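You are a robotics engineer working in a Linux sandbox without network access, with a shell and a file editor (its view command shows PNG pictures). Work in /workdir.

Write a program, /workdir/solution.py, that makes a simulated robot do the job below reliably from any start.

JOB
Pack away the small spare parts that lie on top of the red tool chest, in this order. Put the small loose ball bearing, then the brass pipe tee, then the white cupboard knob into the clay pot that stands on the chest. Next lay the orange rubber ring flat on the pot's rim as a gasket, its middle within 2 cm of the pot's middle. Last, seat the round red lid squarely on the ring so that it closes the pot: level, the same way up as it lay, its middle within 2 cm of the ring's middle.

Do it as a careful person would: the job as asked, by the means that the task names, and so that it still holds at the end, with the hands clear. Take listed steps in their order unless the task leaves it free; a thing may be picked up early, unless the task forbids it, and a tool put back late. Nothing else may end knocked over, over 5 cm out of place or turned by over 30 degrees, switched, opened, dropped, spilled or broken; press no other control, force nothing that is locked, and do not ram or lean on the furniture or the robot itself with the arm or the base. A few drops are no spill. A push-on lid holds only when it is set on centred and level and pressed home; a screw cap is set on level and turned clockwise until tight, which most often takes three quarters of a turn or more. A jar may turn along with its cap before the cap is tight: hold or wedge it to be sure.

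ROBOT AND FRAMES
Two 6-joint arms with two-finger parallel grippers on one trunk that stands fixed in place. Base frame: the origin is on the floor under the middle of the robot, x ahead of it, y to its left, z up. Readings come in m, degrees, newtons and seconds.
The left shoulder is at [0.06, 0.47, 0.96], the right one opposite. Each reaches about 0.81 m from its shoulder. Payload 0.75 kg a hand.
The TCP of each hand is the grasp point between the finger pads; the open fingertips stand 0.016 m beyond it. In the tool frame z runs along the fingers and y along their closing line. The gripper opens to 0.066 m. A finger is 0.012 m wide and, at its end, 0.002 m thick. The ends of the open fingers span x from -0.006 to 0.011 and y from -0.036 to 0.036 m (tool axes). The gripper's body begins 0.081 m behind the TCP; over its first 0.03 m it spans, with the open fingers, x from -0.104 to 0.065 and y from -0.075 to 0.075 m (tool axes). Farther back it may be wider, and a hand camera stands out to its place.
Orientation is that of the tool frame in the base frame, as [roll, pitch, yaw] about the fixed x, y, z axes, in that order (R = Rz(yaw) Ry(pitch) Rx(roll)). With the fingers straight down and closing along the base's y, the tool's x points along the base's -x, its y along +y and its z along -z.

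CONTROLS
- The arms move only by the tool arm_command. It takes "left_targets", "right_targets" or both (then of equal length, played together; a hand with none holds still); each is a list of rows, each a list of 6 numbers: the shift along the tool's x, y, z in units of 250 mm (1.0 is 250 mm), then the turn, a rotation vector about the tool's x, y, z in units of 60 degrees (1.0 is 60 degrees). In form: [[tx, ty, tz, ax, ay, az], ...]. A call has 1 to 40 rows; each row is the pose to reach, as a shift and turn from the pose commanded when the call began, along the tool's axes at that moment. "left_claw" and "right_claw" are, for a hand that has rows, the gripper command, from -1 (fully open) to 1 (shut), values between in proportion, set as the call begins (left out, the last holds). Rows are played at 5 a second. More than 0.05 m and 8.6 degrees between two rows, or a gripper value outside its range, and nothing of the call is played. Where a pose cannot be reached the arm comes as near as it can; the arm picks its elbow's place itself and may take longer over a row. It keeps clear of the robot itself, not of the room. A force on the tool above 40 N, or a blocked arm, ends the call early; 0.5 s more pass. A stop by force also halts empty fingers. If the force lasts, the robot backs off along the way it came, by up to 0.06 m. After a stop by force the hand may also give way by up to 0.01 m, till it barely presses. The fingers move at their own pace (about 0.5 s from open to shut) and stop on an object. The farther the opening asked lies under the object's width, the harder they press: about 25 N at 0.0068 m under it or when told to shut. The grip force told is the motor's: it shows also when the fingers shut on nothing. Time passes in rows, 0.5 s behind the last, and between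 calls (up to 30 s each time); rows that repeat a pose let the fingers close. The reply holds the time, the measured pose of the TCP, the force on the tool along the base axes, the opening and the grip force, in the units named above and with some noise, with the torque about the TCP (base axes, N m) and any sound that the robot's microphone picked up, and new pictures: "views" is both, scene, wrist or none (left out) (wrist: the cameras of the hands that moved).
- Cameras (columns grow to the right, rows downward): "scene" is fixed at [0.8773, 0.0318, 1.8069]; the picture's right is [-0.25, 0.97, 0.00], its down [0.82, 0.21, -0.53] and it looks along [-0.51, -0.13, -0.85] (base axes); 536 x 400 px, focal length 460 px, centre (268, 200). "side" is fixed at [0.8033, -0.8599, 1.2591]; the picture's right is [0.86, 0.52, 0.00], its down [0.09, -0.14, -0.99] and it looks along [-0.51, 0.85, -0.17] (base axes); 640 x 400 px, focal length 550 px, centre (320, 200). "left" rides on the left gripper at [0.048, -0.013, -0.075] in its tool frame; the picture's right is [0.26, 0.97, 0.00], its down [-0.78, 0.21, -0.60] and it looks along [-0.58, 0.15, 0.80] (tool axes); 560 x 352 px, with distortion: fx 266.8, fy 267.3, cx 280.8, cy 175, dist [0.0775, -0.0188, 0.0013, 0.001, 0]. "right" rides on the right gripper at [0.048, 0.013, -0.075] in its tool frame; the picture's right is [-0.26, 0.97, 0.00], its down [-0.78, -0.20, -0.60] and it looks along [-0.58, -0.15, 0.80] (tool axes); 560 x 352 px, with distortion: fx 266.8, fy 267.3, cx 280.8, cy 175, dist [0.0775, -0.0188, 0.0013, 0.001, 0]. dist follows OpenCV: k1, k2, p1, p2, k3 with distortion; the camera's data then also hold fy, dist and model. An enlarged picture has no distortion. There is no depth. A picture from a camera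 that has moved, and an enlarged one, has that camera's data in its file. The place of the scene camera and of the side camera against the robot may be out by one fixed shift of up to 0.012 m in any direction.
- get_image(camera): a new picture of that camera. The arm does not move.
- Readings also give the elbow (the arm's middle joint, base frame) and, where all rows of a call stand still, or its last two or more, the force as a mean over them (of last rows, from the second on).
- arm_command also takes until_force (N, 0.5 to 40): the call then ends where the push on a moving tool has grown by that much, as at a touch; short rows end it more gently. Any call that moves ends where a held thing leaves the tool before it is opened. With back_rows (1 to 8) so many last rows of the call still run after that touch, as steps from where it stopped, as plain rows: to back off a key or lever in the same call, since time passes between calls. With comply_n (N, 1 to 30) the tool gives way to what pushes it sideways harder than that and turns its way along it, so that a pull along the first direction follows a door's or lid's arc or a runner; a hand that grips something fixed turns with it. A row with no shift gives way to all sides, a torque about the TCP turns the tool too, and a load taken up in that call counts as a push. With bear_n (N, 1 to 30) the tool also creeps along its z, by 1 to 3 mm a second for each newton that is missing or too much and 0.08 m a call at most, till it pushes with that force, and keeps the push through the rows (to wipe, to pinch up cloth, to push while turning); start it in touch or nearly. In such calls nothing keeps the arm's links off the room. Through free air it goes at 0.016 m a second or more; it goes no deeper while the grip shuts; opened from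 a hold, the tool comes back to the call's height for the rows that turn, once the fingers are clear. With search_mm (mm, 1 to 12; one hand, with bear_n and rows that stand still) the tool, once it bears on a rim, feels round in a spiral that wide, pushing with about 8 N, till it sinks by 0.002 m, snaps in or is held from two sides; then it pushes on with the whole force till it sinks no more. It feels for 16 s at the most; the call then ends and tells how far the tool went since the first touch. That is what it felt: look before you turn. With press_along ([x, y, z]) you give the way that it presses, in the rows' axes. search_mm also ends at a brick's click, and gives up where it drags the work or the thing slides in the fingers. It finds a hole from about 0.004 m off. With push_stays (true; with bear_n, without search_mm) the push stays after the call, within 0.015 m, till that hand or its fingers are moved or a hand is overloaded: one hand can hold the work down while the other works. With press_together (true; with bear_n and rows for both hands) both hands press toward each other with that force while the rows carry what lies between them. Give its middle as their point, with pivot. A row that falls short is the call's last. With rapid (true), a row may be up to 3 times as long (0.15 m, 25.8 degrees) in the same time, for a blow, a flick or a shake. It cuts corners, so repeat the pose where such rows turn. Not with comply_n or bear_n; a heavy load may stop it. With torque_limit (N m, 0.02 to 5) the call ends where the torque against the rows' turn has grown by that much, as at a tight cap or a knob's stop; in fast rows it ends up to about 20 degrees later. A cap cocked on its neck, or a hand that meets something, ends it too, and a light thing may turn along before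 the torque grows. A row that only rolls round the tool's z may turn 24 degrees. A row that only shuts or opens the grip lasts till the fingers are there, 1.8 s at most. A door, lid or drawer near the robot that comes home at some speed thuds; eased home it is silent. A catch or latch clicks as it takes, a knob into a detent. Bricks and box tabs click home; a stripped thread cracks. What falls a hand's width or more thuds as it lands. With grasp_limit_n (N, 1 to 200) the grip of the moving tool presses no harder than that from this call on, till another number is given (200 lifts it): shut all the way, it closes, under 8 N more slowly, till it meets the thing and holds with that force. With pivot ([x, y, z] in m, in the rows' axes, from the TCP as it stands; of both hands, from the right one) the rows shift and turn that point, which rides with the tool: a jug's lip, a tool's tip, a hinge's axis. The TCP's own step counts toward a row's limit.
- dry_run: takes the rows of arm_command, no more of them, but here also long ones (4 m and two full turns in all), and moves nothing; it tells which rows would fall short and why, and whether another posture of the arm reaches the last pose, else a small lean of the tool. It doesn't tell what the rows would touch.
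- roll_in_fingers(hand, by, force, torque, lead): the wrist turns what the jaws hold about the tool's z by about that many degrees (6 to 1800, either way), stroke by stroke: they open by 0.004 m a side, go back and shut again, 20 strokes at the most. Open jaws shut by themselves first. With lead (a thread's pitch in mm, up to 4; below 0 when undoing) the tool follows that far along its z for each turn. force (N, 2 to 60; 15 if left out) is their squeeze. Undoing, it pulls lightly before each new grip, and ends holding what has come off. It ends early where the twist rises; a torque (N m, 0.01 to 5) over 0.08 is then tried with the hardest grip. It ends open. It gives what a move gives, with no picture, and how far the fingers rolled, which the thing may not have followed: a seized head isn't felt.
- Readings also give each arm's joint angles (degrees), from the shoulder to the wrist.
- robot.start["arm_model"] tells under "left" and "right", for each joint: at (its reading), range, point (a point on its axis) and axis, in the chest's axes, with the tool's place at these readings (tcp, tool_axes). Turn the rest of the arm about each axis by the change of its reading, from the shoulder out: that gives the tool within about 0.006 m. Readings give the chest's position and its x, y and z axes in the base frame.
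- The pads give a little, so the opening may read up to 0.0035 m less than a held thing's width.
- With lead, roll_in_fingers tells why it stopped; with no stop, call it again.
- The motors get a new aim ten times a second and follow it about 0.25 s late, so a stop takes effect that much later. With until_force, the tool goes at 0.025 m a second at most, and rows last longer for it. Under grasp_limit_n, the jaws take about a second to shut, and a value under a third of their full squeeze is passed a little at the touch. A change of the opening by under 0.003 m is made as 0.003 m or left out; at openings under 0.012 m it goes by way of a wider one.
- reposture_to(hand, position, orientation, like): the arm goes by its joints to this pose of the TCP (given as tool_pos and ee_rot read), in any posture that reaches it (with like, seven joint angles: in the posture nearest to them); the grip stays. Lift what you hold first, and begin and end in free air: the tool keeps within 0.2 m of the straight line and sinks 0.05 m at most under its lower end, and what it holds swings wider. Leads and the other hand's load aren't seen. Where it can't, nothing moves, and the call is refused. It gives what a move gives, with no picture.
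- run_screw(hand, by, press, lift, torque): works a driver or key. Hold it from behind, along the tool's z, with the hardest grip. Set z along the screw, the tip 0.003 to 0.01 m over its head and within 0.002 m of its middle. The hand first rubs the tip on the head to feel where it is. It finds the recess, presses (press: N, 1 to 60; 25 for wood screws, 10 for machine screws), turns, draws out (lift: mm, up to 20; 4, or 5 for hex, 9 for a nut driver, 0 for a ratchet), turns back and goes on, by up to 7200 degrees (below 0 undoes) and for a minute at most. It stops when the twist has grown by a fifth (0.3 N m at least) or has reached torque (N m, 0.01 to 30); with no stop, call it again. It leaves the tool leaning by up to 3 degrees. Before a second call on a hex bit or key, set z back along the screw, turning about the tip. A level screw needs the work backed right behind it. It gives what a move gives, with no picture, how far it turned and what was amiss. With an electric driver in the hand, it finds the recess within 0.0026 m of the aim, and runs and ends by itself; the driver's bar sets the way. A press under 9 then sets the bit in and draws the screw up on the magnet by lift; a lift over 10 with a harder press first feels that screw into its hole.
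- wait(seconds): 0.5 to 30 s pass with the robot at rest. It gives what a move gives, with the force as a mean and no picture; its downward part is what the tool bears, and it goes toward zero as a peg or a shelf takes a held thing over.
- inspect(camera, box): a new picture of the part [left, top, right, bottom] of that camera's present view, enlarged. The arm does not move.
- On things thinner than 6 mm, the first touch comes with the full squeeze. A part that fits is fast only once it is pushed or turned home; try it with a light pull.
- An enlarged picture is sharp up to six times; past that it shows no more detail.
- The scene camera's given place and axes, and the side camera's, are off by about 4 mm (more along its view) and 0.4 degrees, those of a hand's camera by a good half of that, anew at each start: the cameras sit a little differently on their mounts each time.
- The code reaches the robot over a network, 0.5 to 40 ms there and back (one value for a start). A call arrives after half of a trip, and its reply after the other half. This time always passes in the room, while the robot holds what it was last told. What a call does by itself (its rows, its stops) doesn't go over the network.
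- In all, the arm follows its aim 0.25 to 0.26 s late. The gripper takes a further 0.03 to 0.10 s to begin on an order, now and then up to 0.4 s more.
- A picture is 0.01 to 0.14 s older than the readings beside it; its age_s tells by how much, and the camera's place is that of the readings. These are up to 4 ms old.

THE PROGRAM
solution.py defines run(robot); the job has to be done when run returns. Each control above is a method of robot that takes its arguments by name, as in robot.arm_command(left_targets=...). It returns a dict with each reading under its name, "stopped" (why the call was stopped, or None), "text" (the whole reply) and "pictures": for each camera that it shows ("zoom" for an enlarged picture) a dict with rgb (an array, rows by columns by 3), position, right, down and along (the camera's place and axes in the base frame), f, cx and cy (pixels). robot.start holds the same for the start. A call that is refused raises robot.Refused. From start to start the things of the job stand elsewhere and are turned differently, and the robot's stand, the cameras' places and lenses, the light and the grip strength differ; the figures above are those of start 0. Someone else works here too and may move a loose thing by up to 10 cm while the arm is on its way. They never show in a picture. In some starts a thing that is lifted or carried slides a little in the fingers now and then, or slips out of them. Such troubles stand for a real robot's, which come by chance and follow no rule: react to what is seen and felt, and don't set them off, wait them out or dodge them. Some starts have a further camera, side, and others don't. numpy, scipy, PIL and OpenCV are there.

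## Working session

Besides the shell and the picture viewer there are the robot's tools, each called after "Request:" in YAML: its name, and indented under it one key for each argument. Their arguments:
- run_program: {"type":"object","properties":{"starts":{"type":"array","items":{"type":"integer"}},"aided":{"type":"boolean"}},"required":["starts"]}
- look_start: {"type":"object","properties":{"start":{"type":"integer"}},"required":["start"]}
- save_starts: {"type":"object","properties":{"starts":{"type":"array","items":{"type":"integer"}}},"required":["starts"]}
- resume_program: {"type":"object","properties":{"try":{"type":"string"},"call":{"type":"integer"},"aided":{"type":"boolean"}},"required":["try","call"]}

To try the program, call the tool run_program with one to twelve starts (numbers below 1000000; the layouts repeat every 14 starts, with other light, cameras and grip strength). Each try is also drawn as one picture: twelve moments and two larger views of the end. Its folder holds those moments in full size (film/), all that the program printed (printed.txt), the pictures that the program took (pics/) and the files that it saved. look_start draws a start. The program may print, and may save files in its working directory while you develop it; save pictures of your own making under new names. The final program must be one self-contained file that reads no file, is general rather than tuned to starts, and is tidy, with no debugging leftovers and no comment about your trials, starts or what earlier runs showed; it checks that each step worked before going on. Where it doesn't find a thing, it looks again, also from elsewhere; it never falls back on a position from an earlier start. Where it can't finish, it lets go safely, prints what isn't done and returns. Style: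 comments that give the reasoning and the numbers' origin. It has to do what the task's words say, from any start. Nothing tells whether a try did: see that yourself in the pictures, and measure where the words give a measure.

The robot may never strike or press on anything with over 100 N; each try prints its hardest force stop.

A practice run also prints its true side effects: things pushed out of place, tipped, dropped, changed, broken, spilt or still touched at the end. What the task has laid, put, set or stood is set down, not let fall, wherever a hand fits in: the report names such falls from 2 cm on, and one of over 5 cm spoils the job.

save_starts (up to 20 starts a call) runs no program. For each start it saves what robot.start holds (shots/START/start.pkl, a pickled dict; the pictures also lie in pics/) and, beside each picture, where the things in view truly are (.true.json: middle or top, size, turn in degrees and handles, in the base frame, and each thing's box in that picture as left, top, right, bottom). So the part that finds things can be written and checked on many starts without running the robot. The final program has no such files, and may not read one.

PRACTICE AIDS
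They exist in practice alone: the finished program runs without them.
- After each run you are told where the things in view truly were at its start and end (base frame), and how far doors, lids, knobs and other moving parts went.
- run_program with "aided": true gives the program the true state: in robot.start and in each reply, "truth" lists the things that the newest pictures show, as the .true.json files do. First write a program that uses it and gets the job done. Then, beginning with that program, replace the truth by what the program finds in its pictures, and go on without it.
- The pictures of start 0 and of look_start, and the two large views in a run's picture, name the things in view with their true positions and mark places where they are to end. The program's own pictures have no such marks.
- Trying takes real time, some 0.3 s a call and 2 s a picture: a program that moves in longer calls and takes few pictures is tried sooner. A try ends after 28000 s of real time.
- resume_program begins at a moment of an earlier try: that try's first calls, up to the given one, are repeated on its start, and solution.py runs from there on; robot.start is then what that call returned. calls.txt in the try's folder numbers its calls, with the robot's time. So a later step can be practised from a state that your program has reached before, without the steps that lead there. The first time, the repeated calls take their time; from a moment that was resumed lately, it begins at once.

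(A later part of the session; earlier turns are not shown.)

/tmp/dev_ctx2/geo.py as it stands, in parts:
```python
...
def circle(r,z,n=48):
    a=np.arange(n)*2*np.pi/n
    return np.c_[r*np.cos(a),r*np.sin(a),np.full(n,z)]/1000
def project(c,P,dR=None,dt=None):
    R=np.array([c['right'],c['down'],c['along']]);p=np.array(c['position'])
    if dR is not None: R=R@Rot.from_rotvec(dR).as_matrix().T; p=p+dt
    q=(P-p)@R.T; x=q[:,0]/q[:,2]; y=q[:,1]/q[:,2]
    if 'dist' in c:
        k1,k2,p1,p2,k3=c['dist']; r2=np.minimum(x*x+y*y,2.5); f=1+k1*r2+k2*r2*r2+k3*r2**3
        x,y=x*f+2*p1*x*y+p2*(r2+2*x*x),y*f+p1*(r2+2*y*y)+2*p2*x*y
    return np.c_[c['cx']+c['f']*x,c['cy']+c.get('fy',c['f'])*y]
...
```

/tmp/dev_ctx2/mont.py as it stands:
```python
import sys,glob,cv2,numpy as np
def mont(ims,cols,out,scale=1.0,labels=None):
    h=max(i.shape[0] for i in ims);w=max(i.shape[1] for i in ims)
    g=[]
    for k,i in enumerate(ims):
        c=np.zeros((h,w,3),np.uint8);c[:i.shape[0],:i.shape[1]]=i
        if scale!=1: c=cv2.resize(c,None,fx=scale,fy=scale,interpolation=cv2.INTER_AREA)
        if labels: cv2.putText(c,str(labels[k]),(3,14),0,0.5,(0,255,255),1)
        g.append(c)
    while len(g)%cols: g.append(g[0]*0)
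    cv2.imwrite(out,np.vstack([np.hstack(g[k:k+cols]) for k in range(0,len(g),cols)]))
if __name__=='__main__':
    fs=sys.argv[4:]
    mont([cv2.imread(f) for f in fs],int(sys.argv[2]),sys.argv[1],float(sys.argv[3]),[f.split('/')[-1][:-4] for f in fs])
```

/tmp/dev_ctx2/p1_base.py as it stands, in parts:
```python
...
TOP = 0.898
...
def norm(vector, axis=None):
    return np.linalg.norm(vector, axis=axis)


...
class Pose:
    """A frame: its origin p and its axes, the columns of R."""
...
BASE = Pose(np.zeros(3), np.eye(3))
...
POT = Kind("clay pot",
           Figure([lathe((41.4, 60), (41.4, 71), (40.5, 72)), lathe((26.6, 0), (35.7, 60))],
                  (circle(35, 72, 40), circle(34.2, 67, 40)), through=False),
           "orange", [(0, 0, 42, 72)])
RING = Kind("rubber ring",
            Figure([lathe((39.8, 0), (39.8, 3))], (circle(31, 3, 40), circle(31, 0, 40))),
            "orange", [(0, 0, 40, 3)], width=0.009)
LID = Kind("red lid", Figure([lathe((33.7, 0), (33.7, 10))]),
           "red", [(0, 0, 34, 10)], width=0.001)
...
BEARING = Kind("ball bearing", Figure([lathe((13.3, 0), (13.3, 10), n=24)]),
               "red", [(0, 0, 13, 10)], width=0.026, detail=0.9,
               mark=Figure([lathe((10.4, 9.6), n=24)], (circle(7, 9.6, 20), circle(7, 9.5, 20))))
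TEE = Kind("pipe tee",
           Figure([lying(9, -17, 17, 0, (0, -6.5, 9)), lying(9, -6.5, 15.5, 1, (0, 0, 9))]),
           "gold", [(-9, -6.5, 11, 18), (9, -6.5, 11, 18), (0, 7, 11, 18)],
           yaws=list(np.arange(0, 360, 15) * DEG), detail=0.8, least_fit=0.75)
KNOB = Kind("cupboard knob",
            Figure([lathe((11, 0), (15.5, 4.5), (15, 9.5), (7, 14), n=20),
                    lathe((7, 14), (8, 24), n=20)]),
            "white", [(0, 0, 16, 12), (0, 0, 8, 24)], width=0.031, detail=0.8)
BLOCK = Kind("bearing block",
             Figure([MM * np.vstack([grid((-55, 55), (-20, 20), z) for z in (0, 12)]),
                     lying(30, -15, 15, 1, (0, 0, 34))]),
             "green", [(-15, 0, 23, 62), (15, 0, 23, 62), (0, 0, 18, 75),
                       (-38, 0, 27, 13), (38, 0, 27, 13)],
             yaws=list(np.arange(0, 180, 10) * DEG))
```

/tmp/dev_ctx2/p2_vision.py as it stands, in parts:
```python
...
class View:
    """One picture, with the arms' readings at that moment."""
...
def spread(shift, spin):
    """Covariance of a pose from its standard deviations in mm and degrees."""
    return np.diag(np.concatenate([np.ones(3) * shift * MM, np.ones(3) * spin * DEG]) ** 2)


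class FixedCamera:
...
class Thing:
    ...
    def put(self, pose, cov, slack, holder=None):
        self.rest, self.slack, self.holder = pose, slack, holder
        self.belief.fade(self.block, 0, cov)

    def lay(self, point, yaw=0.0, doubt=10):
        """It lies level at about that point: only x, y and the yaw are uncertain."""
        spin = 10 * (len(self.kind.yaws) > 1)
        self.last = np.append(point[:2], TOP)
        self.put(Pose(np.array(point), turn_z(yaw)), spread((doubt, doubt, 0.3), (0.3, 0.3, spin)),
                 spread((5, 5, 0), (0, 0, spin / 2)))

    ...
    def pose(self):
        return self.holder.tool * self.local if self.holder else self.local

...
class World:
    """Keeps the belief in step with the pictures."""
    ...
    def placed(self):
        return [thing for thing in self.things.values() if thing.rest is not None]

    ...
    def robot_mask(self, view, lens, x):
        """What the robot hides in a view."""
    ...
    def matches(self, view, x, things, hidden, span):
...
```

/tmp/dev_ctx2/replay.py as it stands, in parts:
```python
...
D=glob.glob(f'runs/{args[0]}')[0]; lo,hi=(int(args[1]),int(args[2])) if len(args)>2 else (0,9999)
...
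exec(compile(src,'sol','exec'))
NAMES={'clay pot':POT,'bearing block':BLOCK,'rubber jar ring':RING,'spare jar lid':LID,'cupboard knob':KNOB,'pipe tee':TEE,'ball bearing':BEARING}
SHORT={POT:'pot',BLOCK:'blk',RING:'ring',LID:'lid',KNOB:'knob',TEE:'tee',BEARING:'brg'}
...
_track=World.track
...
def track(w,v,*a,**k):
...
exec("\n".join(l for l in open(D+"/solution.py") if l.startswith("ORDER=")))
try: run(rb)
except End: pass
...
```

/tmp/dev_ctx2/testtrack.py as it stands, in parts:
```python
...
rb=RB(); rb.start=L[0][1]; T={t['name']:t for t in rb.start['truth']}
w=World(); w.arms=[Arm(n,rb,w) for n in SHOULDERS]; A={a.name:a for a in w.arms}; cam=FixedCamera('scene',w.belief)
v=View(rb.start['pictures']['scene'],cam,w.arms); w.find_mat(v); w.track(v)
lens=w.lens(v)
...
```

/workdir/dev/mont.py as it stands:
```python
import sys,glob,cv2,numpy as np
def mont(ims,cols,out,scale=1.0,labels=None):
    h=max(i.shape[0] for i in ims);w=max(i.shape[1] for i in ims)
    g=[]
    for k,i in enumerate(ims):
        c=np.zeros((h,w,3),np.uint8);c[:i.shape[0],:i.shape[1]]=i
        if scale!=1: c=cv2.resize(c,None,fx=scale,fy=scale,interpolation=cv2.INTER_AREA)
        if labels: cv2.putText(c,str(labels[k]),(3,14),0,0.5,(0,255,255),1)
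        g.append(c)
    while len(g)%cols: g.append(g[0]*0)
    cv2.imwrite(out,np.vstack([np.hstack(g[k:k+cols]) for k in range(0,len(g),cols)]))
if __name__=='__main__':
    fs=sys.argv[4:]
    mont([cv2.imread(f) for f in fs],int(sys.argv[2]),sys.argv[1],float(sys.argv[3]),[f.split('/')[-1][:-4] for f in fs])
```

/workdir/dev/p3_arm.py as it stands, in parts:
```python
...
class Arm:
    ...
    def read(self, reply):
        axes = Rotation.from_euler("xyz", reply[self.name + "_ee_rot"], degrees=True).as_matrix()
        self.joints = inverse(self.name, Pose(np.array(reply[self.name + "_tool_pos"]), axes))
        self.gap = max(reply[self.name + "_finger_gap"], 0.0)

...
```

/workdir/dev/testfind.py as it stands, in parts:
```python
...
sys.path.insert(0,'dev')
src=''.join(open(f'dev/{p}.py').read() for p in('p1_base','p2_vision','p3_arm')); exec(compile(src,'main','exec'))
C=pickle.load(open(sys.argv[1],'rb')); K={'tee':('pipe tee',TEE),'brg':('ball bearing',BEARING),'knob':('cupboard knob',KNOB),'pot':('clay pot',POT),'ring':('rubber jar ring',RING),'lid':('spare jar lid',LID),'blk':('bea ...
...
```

View /tmp/a.png

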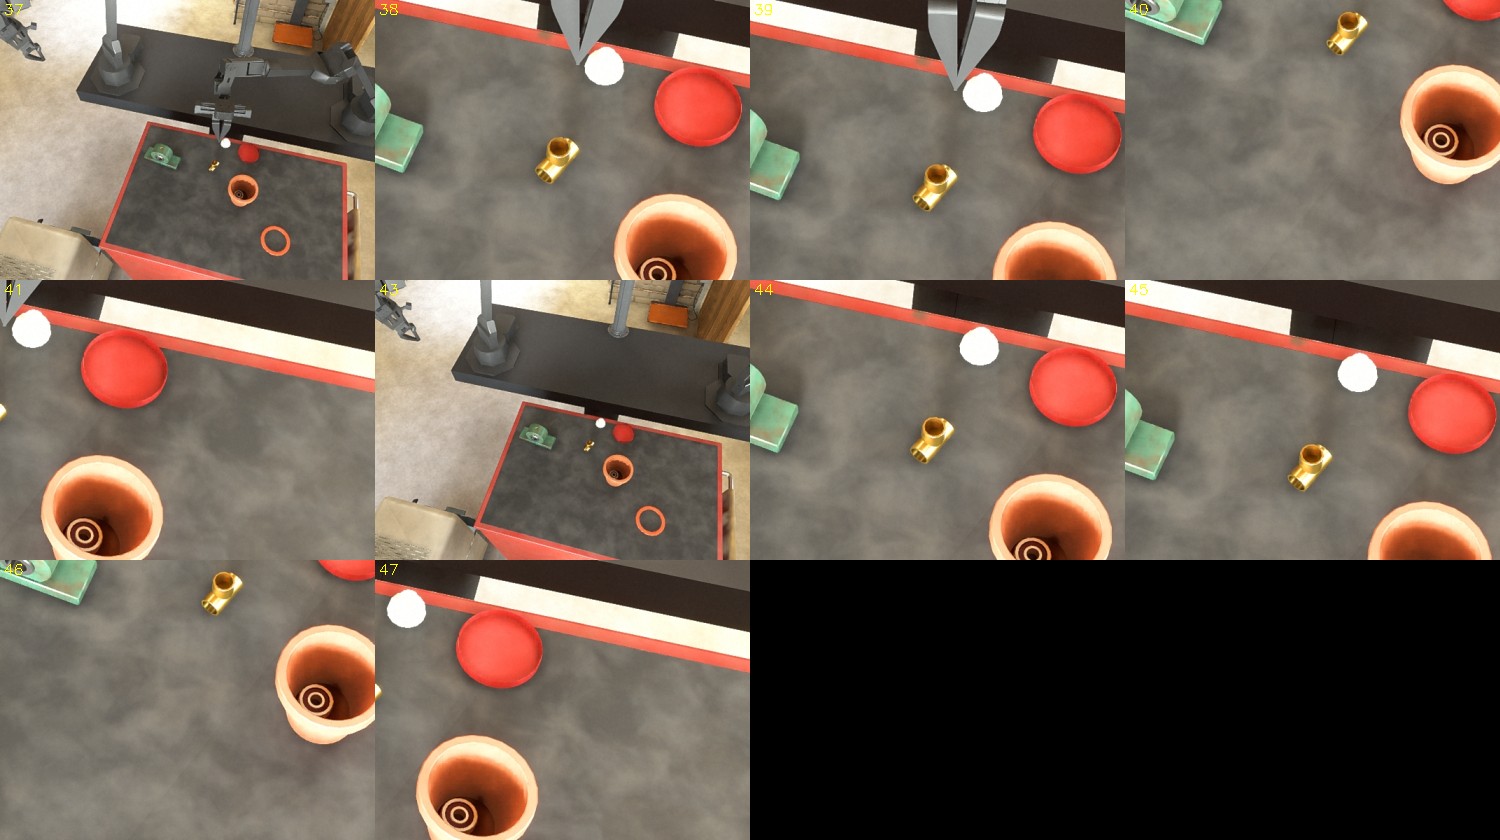

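```bash
cd /workdir; python3 - <<'E'
import pickle
L=pickle.load(open('runs/009_start9/log.pkl','rb'))
for i,(n,k,r) in enumerate(L):
    t=[t for t in r.get('truth',[]) if 'jar ring' in t['name']]
    if t and abs(t[0]['centre'][2]-.971)<.002: print(i); break
E
python3 dev/replay.py '009_start9' 72 100 2>&1| cut -c1-190 | grep -v "miss (" | tail -60
```

```text
75
  89 view scene ring?0.10 pot?0.33 lid+0.93 ring@(0.0 -0.0 72.0)t0 true(0.0 1.0 73.0)t0
  89 view scene ring?0.14 pot?0.18 lid+0.93 ring@(18.0 -0.0 72.0)t0 true(0.0 1.0 73.0)t0
  89 view scene ring?0.06 pot?0.29 lid+0.93 ring@(9.0 15.6 72.0)t0 true(0.0 1.0 73.0)t0
  89 view scene ring?0.01 pot?0.30 lid+0.93 ring@(-9.0 15.6 72.0)t0 true(0.0 1.0 73.0)t0
  89 view scene ring?0.00 pot+0.53 lid+0.97 ring@(-19.1 -0.5 72.0)t0 true(0.0 1.0 73.0)t0
  89 view scene ring?0.00 pot?0.22 lid+0.93 ring@(-9.0 -15.6 72.0)t0 true(0.0 1.0 73.0)t0
  89 view scene ring?0.08 pot?0.24 lid+0.93 ring@(9.0 -15.6 72.0)t0 true(0.0 1.0 73.0)t0
  90 view scene pot+0.71 blk+0.96 lid+0.89 
  91 view scene pot?0.17 blk+0.72 lid?1.00 
  91 view scene ring?0.12 pot?0.17 blk+0.72 lid?1.00 ring@(-0.0 0.0 72.0)t0 true(0.0 1.0 73.0)t0
  91 view scene ring?0.14 pot?0.14 blk+0.76 lid?1.00 ring@(18.0 0.0 72.0)t0 true(0.0 1.0 73.0)t0
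  91 view scene ring?0.06 pot?0.20 blk+0.76 lid?1.00 ring@(9.0 15.6 72.0)t0 true(0.0 1.0 73.0)t0
  91 view scene ring?0.01 pot?0.21 blk+0.72 lid?1.00 ring@(-9.0 15.6 72.0)t0 true(0.0 1.0 73.0)t0
  91 view scene ring-0.00 pot+0.52 blk+0.69 lid?0.90 ring@(-19.2 -0.4 72.0)t0 true(0.0 1.0 73.0)t0
  91 view scene ring?0.00 pot?0.13 blk+0.72 lid?1.00 ring@(-9.0 -15.6 72.0)t0 true(0.0 1.0 73.0)t0
  91 view scene ring?0.06 pot?0.15 blk+0.76 lid?1.00 ring@(9.0 -15.6 72.0)t0 true(0.0 1.0 73.0)t0
  92 view scene pot?0.17 lid+1.00 
  92 view scene ring?0.10 pot?0.19 lid+1.00 ring@(0.0 -0.0 72.0)t0 true(0.0 1.0 73.0)t0
  92 view scene ring?0.15 pot?0.13 lid+1.00 ring@(18.0 -0.0 72.0)t0 true(0.0 1.0 73.0)t0
  92 view scene ring?0.07 pot?0.23 lid+1.00 ring@(9.0 15.6 72.0)t0 true(0.0 1.0 73.0)t0
  92 view scene ring?0.01 pot?0.23 lid+1.00 ring@(-9.0 15.6 72.0)t0 true(0.0 1.0 73.0)t0
  92 view scene ring?0.01 pot?0.16 lid+1.00 ring@(-18.0 -0.0 72.0)t0 true(0.0 1.0 73.0)t0
  92 view scene ring?0.00 pot?0.15 lid+1.00 ring@(-9.0 -15.6 72.0)t0 true(0.0 1.0 73.0)t0
  92 view scene ring?0.04 pot?0.18 lid+1.00 ring@(9.0 -15.6 72.0)t0 true(0.0 1.0 73.0)t0
  93 view scene pot?0.13 blk+0.93 
  93 view scene ring?0.08 pot?0.06 blk+0.93 ring@(-0.0 0.0 72.0)t0 true(0.0 1.0 73.0)t0
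  93 view scene ring?0.11 pot?0.10 blk+0.93 ring@(18.0 0.0 72.0)t0 true(0.0 1.0 73.0)t0
  93 view scene ring?0.06 pot?0.16 blk+0.93 ring@(9.0 15.6 72.0)t0 true(0.0 1.0 73.0)t0
  93 view scene ring?0.00 pot?0.17 blk+0.93 ring@(-9.0 15.6 72.0)t0 true(0.0 1.0 73.0)t0
  93 view scene ring?0.00 pot?0.11 blk+0.93 ring@(-18.0 0.0 72.0)t0 true(0.0 1.0 73.0)t0
  93 view scene ring?0.00 pot?0.09 blk+0.93 ring@(-9.0 -15.6 72.0)t0 true(0.0 1.0 73.0)t0
  93 view scene ring?0.04 pot?0.12 blk+0.93 ring@(9.0 -15.6 72.0)t0 true(0.0 1.0 73.0)t0
  94 view scene pot?0.20 lid+0.97 
  94 view scene ring?0.10 pot?0.24 lid+0.97 ring@(0.0 -0.0 72.0)t0 true(0.0 1.0 73.0)t0
  94 view scene ring?0.12 pot?0.14 lid+0.97 ring@(18.0 -0.0 72.0)t0 true(0.0 1.0 73.0)t0
  94 view scene ring?0.06 pot?0.24 lid+0.97 ring@(9.0 15.6 72.0)t0 true(0.0 1.0 73.0)t0
  94 view scene ring?0.01 pot?0.25 lid+0.97 ring@(-9.0 15.6 72.0)t0 true(0.0 1.0 73.0)t0
  94 view scene ring?0.00 pot?0.19 lid+0.97 ring@(-18.0 -0.0 72.0)t0 true(0.0 1.0 73.0)t0
  94 view scene ring?0.00 pot?0.17 lid+0.97 ring@(-9.0 -15.6 72.0)t0 true(0.0 1.0 73.0)t0
  94 view scene ring?0.06 pot?0.18 lid+0.97 ring@(9.0 -15.6 72.0)t0 true(0.0 1.0 73.0)t0
  95 view scene pot?0.24 blk+0.73 
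  95 view scene ring?0.09 pot?0.33 blk+0.77 ring@(0.0 0.0 72.0)t0 true(0.0 1.0 73.0)t0
  95 view scene ring?0.15 pot?0.19 blk+0.77 ring@(18.0 0.0 72.0)t0 true(0.0 1.0 73.0)t0
  95 view scene ring?0.06 pot?0.29 blk+0.77 ring@(9.0 15.6 72.0)t0 true(0.0 1.0 73.0)t0
  95 view scene ring?0.01 pot?0.30 blk+0.77 ring@(-9.0 15.6 72.0)t0 true(0.0 1.0 73.0)t0
  95 view scene ring?0.00 pot?0.22 blk+0.77 ring@(-18.0 0.0 72.0)t0 true(0.0 1.0 73.0)t0
  95 view scene ring?0.00 pot?0.24 blk+0.74 ring@(-9.0 -15.6 72.0)t0 true(0.0 1.0 73.0)t0
  95 view scene ring?0.05 pot?0.23 blk+0.77 ring@(9.0 -15.6 72.0)t0 true(0.0 1.0 73.0)t0
  96 view scene pot?0.21 blk+0.80 
  96 view scene ring?0.10 pot?0.20 blk+0.81 ring@(-0.0 0.0 72.0)t0 true(0.0 1.0 73.0)t0
  96 view scene ring?0.19 pot?0.17 blk+0.81 ring@(18.0 0.0 72.0)t0 true(0.0 1.0 73.0)t0
  96 view scene ring?0.11 pot?0.27 blk+0.81 ring@(9.0 15.6 72.0)t0 true(0.0 1.0 73.0)t0
  96 view scene ring?0.02 pot?0.28 blk+0.81 ring@(-9.0 15.6 72.0)t0 true(0.0 1.0 73.0)t0
  96 view scene ring?0.00 pot?0.20 blk+0.81 ring@(-18.0 0.0 72.0)t0 true(0.0 1.0 73.0)t0
  96 view scene ring?0.00 pot?0.20 blk+0.81 ring@(-9.0 -15.6 72.0)t0 true(0.0 1.0 73.0)t0
  96 view scene ring?0.04 pot?0.20 blk+0.81 ring@(9.0 -15.6 72.0)t0 true(0.0 1.0 73.0)t0
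  97 view scene lid+1.00 
  98 view scene lid+0.99 
  99 view scene blk+0.89 
  100 view scene blk+0.77 
```

View /tmp/a.png

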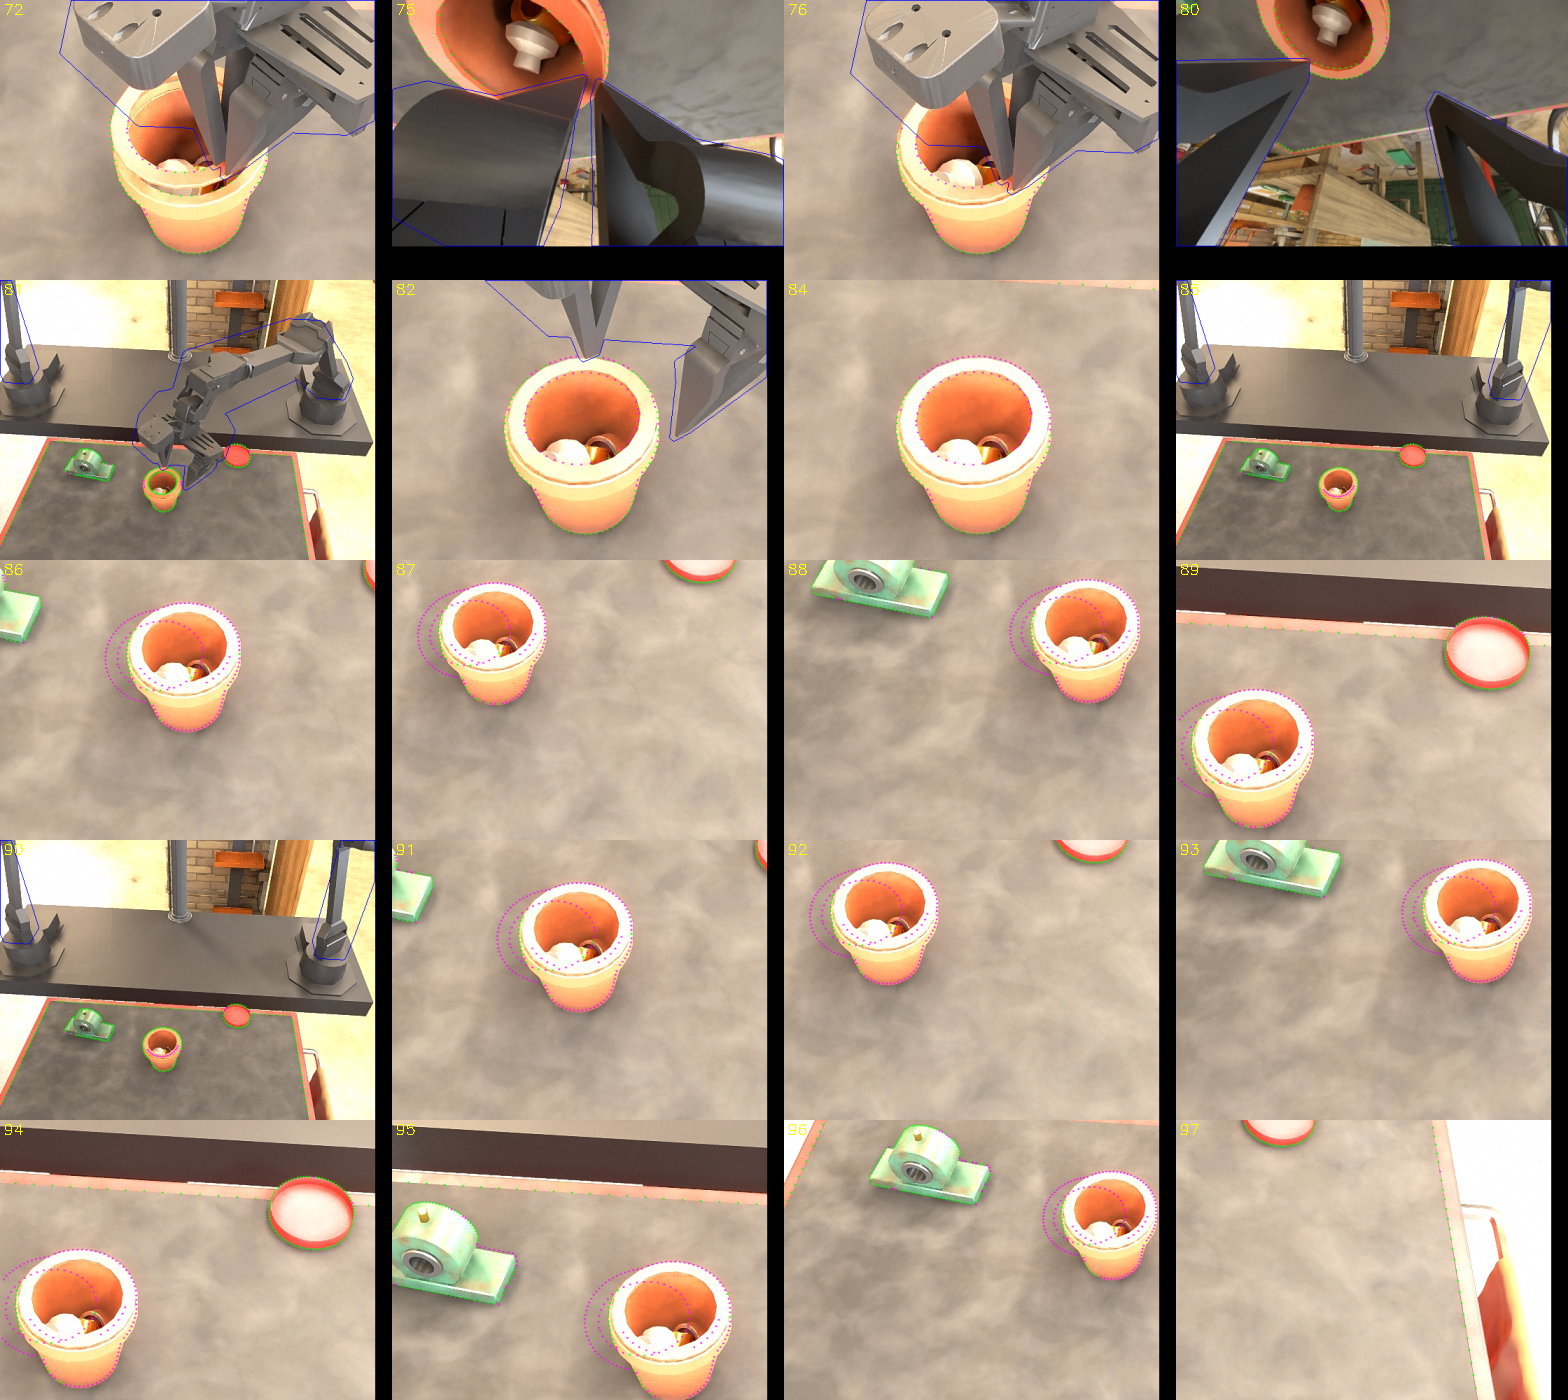

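```bash
cd /workdir; python3 dev/replay.py '009_start11' 98 112 2>&1| cut -c1-190 | grep -v "miss (" | awk '!s[substr($0,1,16)]++' | tail -32 | cut -c1-170; python3 -c "
import cv2; a=cv2.imread('/tmp/a.png'); print(a.shape)"
```

```text
cupboard knob it is not seen where it was
  98 view scene lid+0.75 ring+0.64 pot+0.73 ring@(-0.0 -0.8 71.9)t0 true(1.0 0.0 73.0)t0 lid@(-5.3 2.3 110.6)t2 true(-4.0 4.0 117.0)t1
99 left 4 rows tip (454.1 68.5 92.0) tilt 12 gap 0.0 F [11.6, -12.4, 7.5] pot(24.6 19.6) 
  99 view left lid+0.88 ring?0.00 pot?0.00 blk?0.92 ring@(-0.0 -0.9 71.9)t0 true(1.0 0.0 73.0)t0 lid@(1.8 -2.7 88.3)t0 true(3.0 0.0 94.0)t1
  100 view scene lid+0.69 ring+0.93 pot+0.70 ring@(-0.1 -1.0 71.9)t0 true(1.0 0.0 73.0)t0 lid@(1.4 -2.2 88.0)t1 true(3.0 0.0 94.0)t1
101 left 4 rows tip (452.3 70.6 84.2) tilt 12 gap 0.0 F [21.0, -22.2, 5.7] pot(22.6 21.6) 
102 left 4 rows tip (453.3 69.4 79.1) tilt 12 gap 0.0 F [18.1, -19.3, 5.4] pot(23.7 20.4) 
  102 view left lid+0.84 pot?0.00 blk?0.78 ring@(-0.1 -1.0 71.9)t0 true(1.0 0.0 73.0)t0 lid@(0.9 -2.0 75.9)t1 true(2.0 0.0 81.0)t1
  103 view scene lid?0.72 ring?0.75 pot+0.76 ring@(-0.1 -1.0 71.9)t0 true(1.0 0.0 73.0)t0 lid@(0.9 -2.1 75.9)t1 true(2.0 0.0 81.0)t1
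104 left 4 rows tip (453.2 69.7 79.3) tilt 12 gap 9.9 F [-7.4, 8.5, -5.6] pot(23.5 20.7) 
105 left 4 rows tip (452.6 70.7 90.7) tilt 12 gap 9.9 F [-17.1, 18.4, -9.6] pot(22.9 21.6) 
106 left 4 rows tip (447.7 74.9 120.6) tilt 12 gap 9.9 F [-1.0, 0.8, -8.5] pot(18.0 25.9) 
107 left 4 rows tip (447.2 75.2 124.6) tilt 12 gap 65.9 F [-3.7, 4.2, -9.1] pot(17.5 26.1) 
  107 view left lid+0.87 ring?0.25 pot?0.00 ring@(-0.1 -1.0 71.9)t0 true(1.0 0.0 73.0)t0 lid@(1.0 -2.7 75.0)t0 true(2.0 0.0 80.0)t0
  108 view scene lid+0.71 pot+0.91 blk+0.84 ring@(0.5 0.5 71.9)t0 true(1.0 0.0 73.0)t0 lid@(4.2 0.3 75.0)t0 true(2.0 0.0 80.0)t0
  109 view scene lid?0.22 ring?1.00 pot+0.78 ring@(0.1 -0.7 71.9)t0 true(1.0 0.0 73.0)t0 lid@(3.8 -0.9 75.0)t0 true(2.0 0.0 80.0)t0
110 left 31 rows tip (243.2 614.3 187.8) tilt 15 gap 65.9 F [11.6, 7.7, 6.2] pot(-186.4 565.6) 
  111 view scene lid?0.41 ring?0.90 pot+0.70 ring@(-0.0 -0.9 71.9)t0 true(1.0 0.0 73.0)t0 lid@(3.7 -1.1 75.0)t0 true(2.0 0.0 80.0)t0
red lid the red lid is not seen where it was
  112 view scene ring?0.17 pot+1.00 blk+0.81 ring@(0.3 0.3 71.9)t0 true(1.0 0.0 73.0)t0
(840, 1568, 3)
```

View /tmp/a.png

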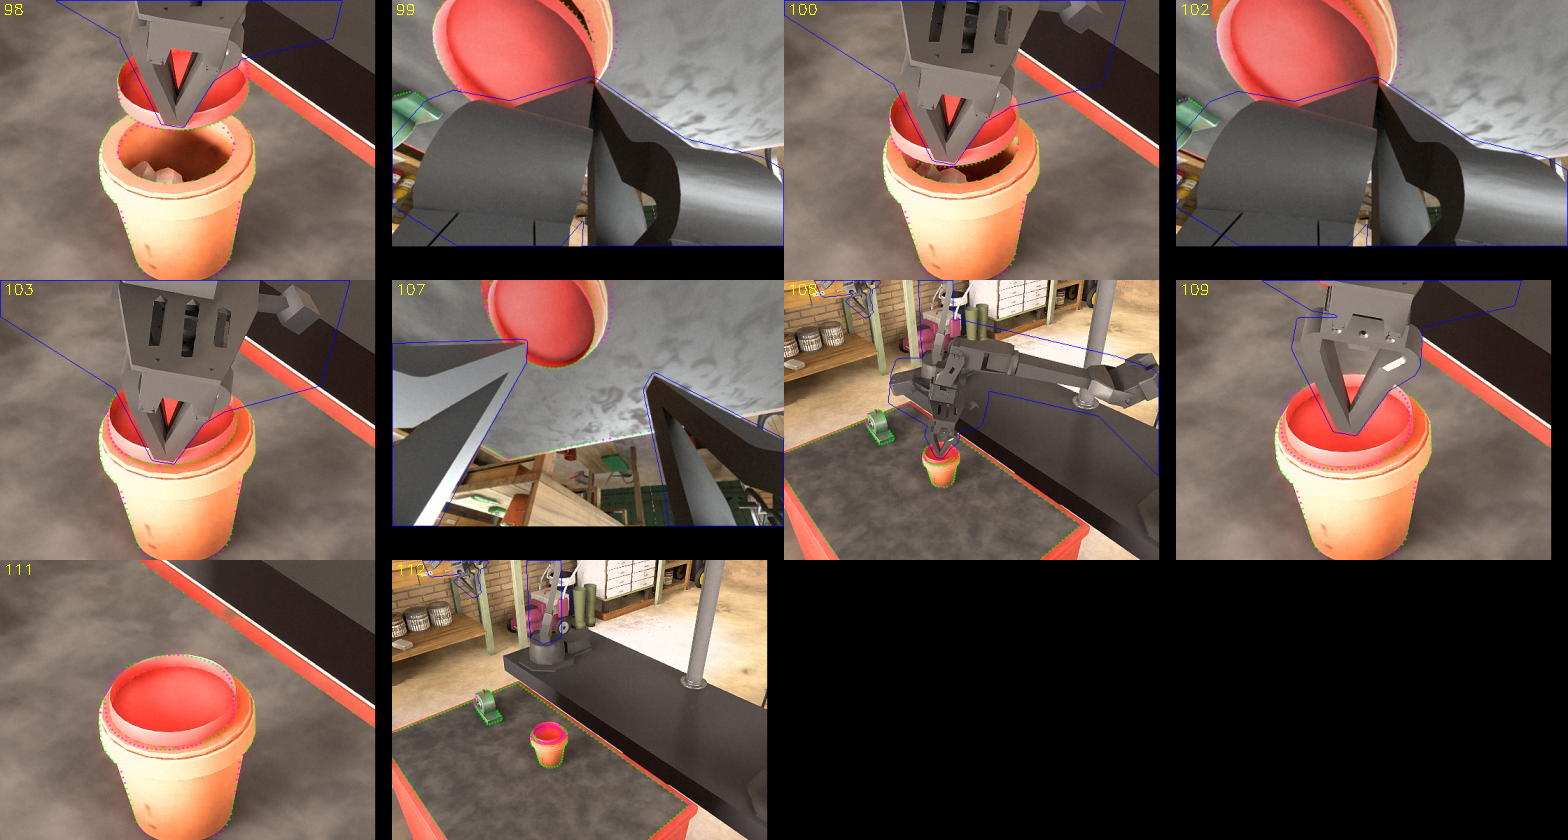

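```bash
cd /workdir; cat dev/testtrack.py | head -40; cat dev/mont.py; cat > dev/cases.py <<'E'
"""cases.py RUN: the first tracking of each view of this try, as plain data in /tmp/cases/RUN.pkl"""
import sys,io,contextlib,pickle,os
run=sys.argv[1]; hi=sys.argv[2] if len(sys.argv)>2 else '9999'; os.makedirs('/tmp/cases',exist_ok=True)
src=open('dev/replay.py').read().replace('try: run(rb)','''
OUT={}
def track2(w,v,*a,**k):
    res=_track(w,v,*a,**k); lens=w.lens(v); x=w.belief.mean
    OUT.setdefault(rb.i,dict(run=D[5:],i=rb.i,src=v.source.name,pic=dict(v.picture,rgb=cv2.imencode('.png',v.picture['rgb'])[1]),cam=(lens.pose.p,lens.pose.R),hid=cv2.imencode('.png',w.robot_mask(v,lens,x))[1],truth=rb.r.get('truth'),mat=(w.mat.p,w.mat.R),
        things={SHORT[k]:(t.pose.p,t.pose.R,t.holder is not None,t in res[0]) for k,t in w.things.items() if t.rest is not None}))
    return res
World.track=track2
try: run(rb)''')
sys.argv=['r',run,'0',hi,'-q']; g={}
with contextlib.redirect_stdout(io.StringIO()): exec(src,g)
pickle.dump(list(g['OUT'].values()),open(f'/tmp/cases/{run}.pkl','wb')); print(run,len(g['OUT']))
E
(for s in 1 2 4 5 6 8 10 12 13; do echo 009_start$s 999; done; echo 009_start11 113; echo 009_start9 90; echo 009_start0 48; echo 008_start3 999; echo 008_start7 999) | xargs -P2 -L1 python3 dev/cases.py; du -sh /tmp/cases
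```

```text
import sys; sys.path.insert(0,'dev')
from testdet import *
L=pickle.load(open(sys.argv[1],'rb'))
rb=RB(); rb.start=L[0][1]; T={t['name']:t for t in rb.start['truth']}
w=World(); w.arms=[Arm(n,rb,w) for n in SHOULDERS]; A={a.name:a for a in w.arms}; cam=FixedCamera('scene',w.belief)
v=View(rb.start['pictures']['scene'],cam,w.arms); w.find_mat(v); w.track(v)
lens=w.lens(v)
for n,k in NAMES.items():
    th=w.things[k]
    if not w.find(v,th):
        d=np.array(T['spare jar lid']['centre'])
        th.lay(np.r_[T[n]['centre'][:2],TOP],T[n]['yaw']*DEG); print('truth for',n)
ims=[]
for i,e in enumerate(L[1:]):
    r=e[1]
    if 'left_tool_pos' in r:
        for a in w.arms:
            b=a.joints; a.read(r); w.belief.fade(a.wander,np.exp(-norm(a.joints-b)/(25*DEG)),np.diag(a.WANDER**2))
    for c,p in r.get('pictures',{}).items():
        src=cam if c=='zoom' and e[2]['camera']=='scene' else A.get(c) or A.get(e[2].get('camera'))
        if src is None: continue
        v=View(p,src,w.arms); t0=time.time(); seen,missing=w.track(v); dt=time.time()-t0
        x=w.belief.mean; ms=w.matches(v,x,w.placed()+w.edges,w.robot_mask(v,w.lens(v),x),3)
        print(i,c,f'{dt:.1f}s',' '.join(f"{m.thing.kind.name[-4:]}{'+' if m.thing in seen else '-' if m.thing in missing else '?'}{m.quality:.2f}" for m in ms))
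        ims.append(overlay(w,v))
for n,k in NAMES.items(): print(n,np.round((w.things[k].pose.p[:2]-T[n]['centre'][:2])*1000,1))
for a in w.arms: print(a.name,np.round(w.belief.mean[a.offsets]/DEG,1),np.round(w.belief.mean[a.mount][:3]/MM,1))
mont(ims[:12],3,'/tmp/a.png'); mont(ims[12:24],3,'/tmp/b.png')
import sys,glob,cv2,numpy as np
def mont(ims,cols,out,scale=1.0,labels=None):
    h=max(i.shape[0] for i in ims);w=max(i.shape[1] for i in ims)
    g=[]
    for k,i in enumerate(ims):
        c=np.zeros((h,w,3),np.uint8);c[:i.shape[0],:i.shape[1]]=i
        if scale!=1: c=cv2.resize(c,None,fx=scale,fy=scale,interpolation=cv2.INTER_AREA)
        if labels: cv2.putText(c,str(labels[k]),(3,14),0,0.5,(0,255,255),1)
        g.append(c)
    while len(g)%cols: g.append(g[0]*0)
    cv2.imwrite(out,np.vstack([np.hstack(g[k:k+cols]) for k in range(0,len(g),cols)]))
if __name__=='__main__':
    fs=sys.argv[4:]
    mont([cv2.imread(f) for f in fs],int(sys.argv[2]),sys.argv[1],float(sys.argv[3]),[f.split('/')[-1][:-4] for f in fs])
009_start2 112
009_start1 102
009_start4 70
009_start5 75
009_start8 77
009_start6 79
009_start10 76
009_start12 76
009_start13 58
009_start11 65
009_start9 50
009_start0 29
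Still running in the background as job /tmp/bash_jobs.1000/22eab3a1d04b (pid 3625).
```

```bash
cd /workdir; ps aux | grep cases.py | head; free -m; cat /tmp/bash_jobs.1000/22eab3a1d04b/stdout | tail -3
```

```text
agent     3632  0.0  0.0   3528  2412 ?        S    00:36   0:00 xargs -P2 -L1 python3 dev/cases.py
agent     3706  0.0  0.0   4324  2672 ?        S    00:46   0:00 grep cases.py
               total        used        free      shared  buff/cache   available
Mem:            3984         564        2887          13         759        3420
Swap:              0           0           0
009_start11 65
009_start9 50
009_start0 29
```

```bash
cd /workdir; cat > dev/testq.py <<'E'
"""testq.py [pattern] [kind to show]: outline quality and colour at the logged poses, refitted"""
import os; os.environ['OMP_NUM_THREADS']=os.environ['OPENBLAS_NUM_THREADS']='1'
import sys,pickle,glob,collections,multiprocessing as mp
sys.path.insert(0,'dev')
src=''.join(open(f'dev/{p}.py').read() for p in('p1_base','p2_vision','p3_arm')); exec(compile(src,'main','exec'))
cv2.setNumThreads(1)
from mont import mont
K={'tee':('pipe tee',TEE),'brg':('ball bearing',BEARING),'knob':('cupboard knob',KNOB),'pot':('clay pot',POT),'ring':('rubber jar ring',RING),'lid':('spare jar lid',LID),'blk':('bearing block',BLOCK)}
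class Hand:
    tool=BASE
    def true_tool(s,q,x): return BASE,np.zeros((len(x),6))
def setup(c):
    pic=dict(c['pic'],rgb=cv2.imdecode(c['pic']['rgb'],1)); hid=cv2.imdecode(c['hid'],0)
    w=World(); cam=FixedCamera('c',w.belief); w.belief.cov*=.05; v=View(pic,cam,[]); v.given=Pose(*c['cam']); w.mat=Pose(*c['mat']); w.robot_mask=lambda *a:hid
    h=Hand(); v.joints[h]=None
    for k,(p,R,held,seen) in c['things'].items():
        t=w.things[K[k][1]]
        if held: t.put(Pose(p,R),spread(1,1),spread(1.5,2),h)
        else: t.lay(p,np.arctan2(R[1,0],R[0,0]),1)
    return w,v,hid
def crop(w,v,hid,t,size=150):
    x=w.belief.mean; lens=w.lens(v); px=lens.project(t.pose(np.vstack(t.kind.body.hulls))); c=(px.min(0)+px.max(0))/2; s=size/(1.25*np.ptp(px,axis=0).max())
    M=np.array([[s,0,size/2-s*c[0]],[0,s,size/2-s*c[1]]]); im=cv2.warpAffine(v.picture['rgb'][...,::-1].copy(),M,(size,size))
    for m in w.matches(v,x,w.placed(),hid,3):
        if m.thing is t:
            for u,d,f,sg in zip(m.pixels,m.offsets,m.found,m.sigma): cv2.circle(im,tuple(np.int32((M@[*u,1])*16)),14,(0,255,0) if f and abs(d)<.8*sg else (255,0,255),-1,cv2.LINE_AA,4)
    return im
def one(f):
    out=[]
    for c in pickle.load(open(f,'rb')):
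        w,v,hid=setup(c); seen,missing=w.track(v); T={t['name']:t for t in c['truth'] or []}
        for m in w.matches(v,w.belief.mean,w.placed(),hid,3):
            k=next(k for k in K if K[k][1] is m.thing.kind); t=T.get(K[k][0])
            if m.visible<.35 or t is None or norm(m.thing.pose.p[:2]-t['centre'][:2])>.025 or 20<t['tilt']<160: continue
            where='held' if m.thing.holder else 'top' if m.thing.pose.p[2]>TOP+.05 else 'mat'
            bad=m.thing not in seen or m.quality<.6
            out.append((k,where,m.quality,m.thing in seen,m.thing in missing,f"{c['run'][9:]}:{c['i']} {m.quality:.2f}{'+' if m.thing in seen else '-' if m.thing in missing else '?'}",crop(w,v,hid,m.thing) if bad else None))
    return out
if __name__=='__main__':
    R=sum(mp.Pool(2).map(one,sorted(glob.glob(f"/tmp/cases/{sys.argv[1] if len(sys.argv)>1 else '*'}.pkl")),1),[])
    pickle.dump(R,open('/tmp/testq.pkl','wb'))
    for key in sorted({r[:2] for r in R}):
        r=[x for x in R if x[:2]==key]; q=np.array([x[2] for x in r])
        print(*key,len(r),f"mean {q.mean():.3f} p10 {np.percentile(q,10):.2f} unseen {sum(not x[3] for x in r)} missing {sum(x[4] for x in r)}")
    B=[x for x in R if x[6] is not None and (len(sys.argv)<3 or x[0] in sys.argv[2])]; print(len(B),'bad'); B=B[::max(1,(len(B)+59)//60)]
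    if B: mont([x[6] for x in B],10,'/tmp/a.png',1,[x[5] for x in B])
E
sed -i '1a import os; os.environ["OMP_NUM_THREADS"]=os.environ["OPENBLAS_NUM_THREADS"]="1"' dev/replay.py; sleep 45; ls /tmp/cases; time python3 dev/testq.py
```

```text
008_start3.pkl
008_start7.pkl
009_start0.pkl
009_start1.pkl
009_start10.pkl
009_start11.pkl
009_start12.pkl
009_start13.pkl
009_start2.pkl
009_start4.pkl
009_start5.pkl
009_start6.pkl
009_start8.pkl
009_start9.pkl
blk mat 248 mean 0.831 p10 0.71 unseen 3 missing 0
brg held 47 mean 0.990 p10 0.96 unseen 0 missing 0
brg mat 42 mean 0.996 p10 0.98 unseen 0 missing 0
knob held 40 mean 0.821 p10 0.56 unseen 2 missing 0
knob mat 133 mean 0.967 p10 0.90 unseen 0 missing 0
lid held 157 mean 0.945 p10 0.85 unseen 5 missing 0
lid mat 259 mean 0.969 p10 0.86 unseen 0 missing 0
lid top 72 mean 0.918 p10 0.77 unseen 3 missing 0
pot mat 565 mean 0.864 p10 0.66 unseen 20 missing 0
ring held 101 mean 0.915 p10 0.84 unseen 0 missing 0
ring mat 221 mean 0.943 p10 0.86 unseen 6 missing 0
ring top 104 mean 0.851 p10 0.70 unseen 5 missing 0
tee held 43 mean 0.755 p10 0.38 unseen 6 missing 0
tee mat 136 mean 0.967 p10 0.92 unseen 0 missing 0
85 bad
real	1m19.769s
user	2m27.908s
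sys	0m4.824s
```

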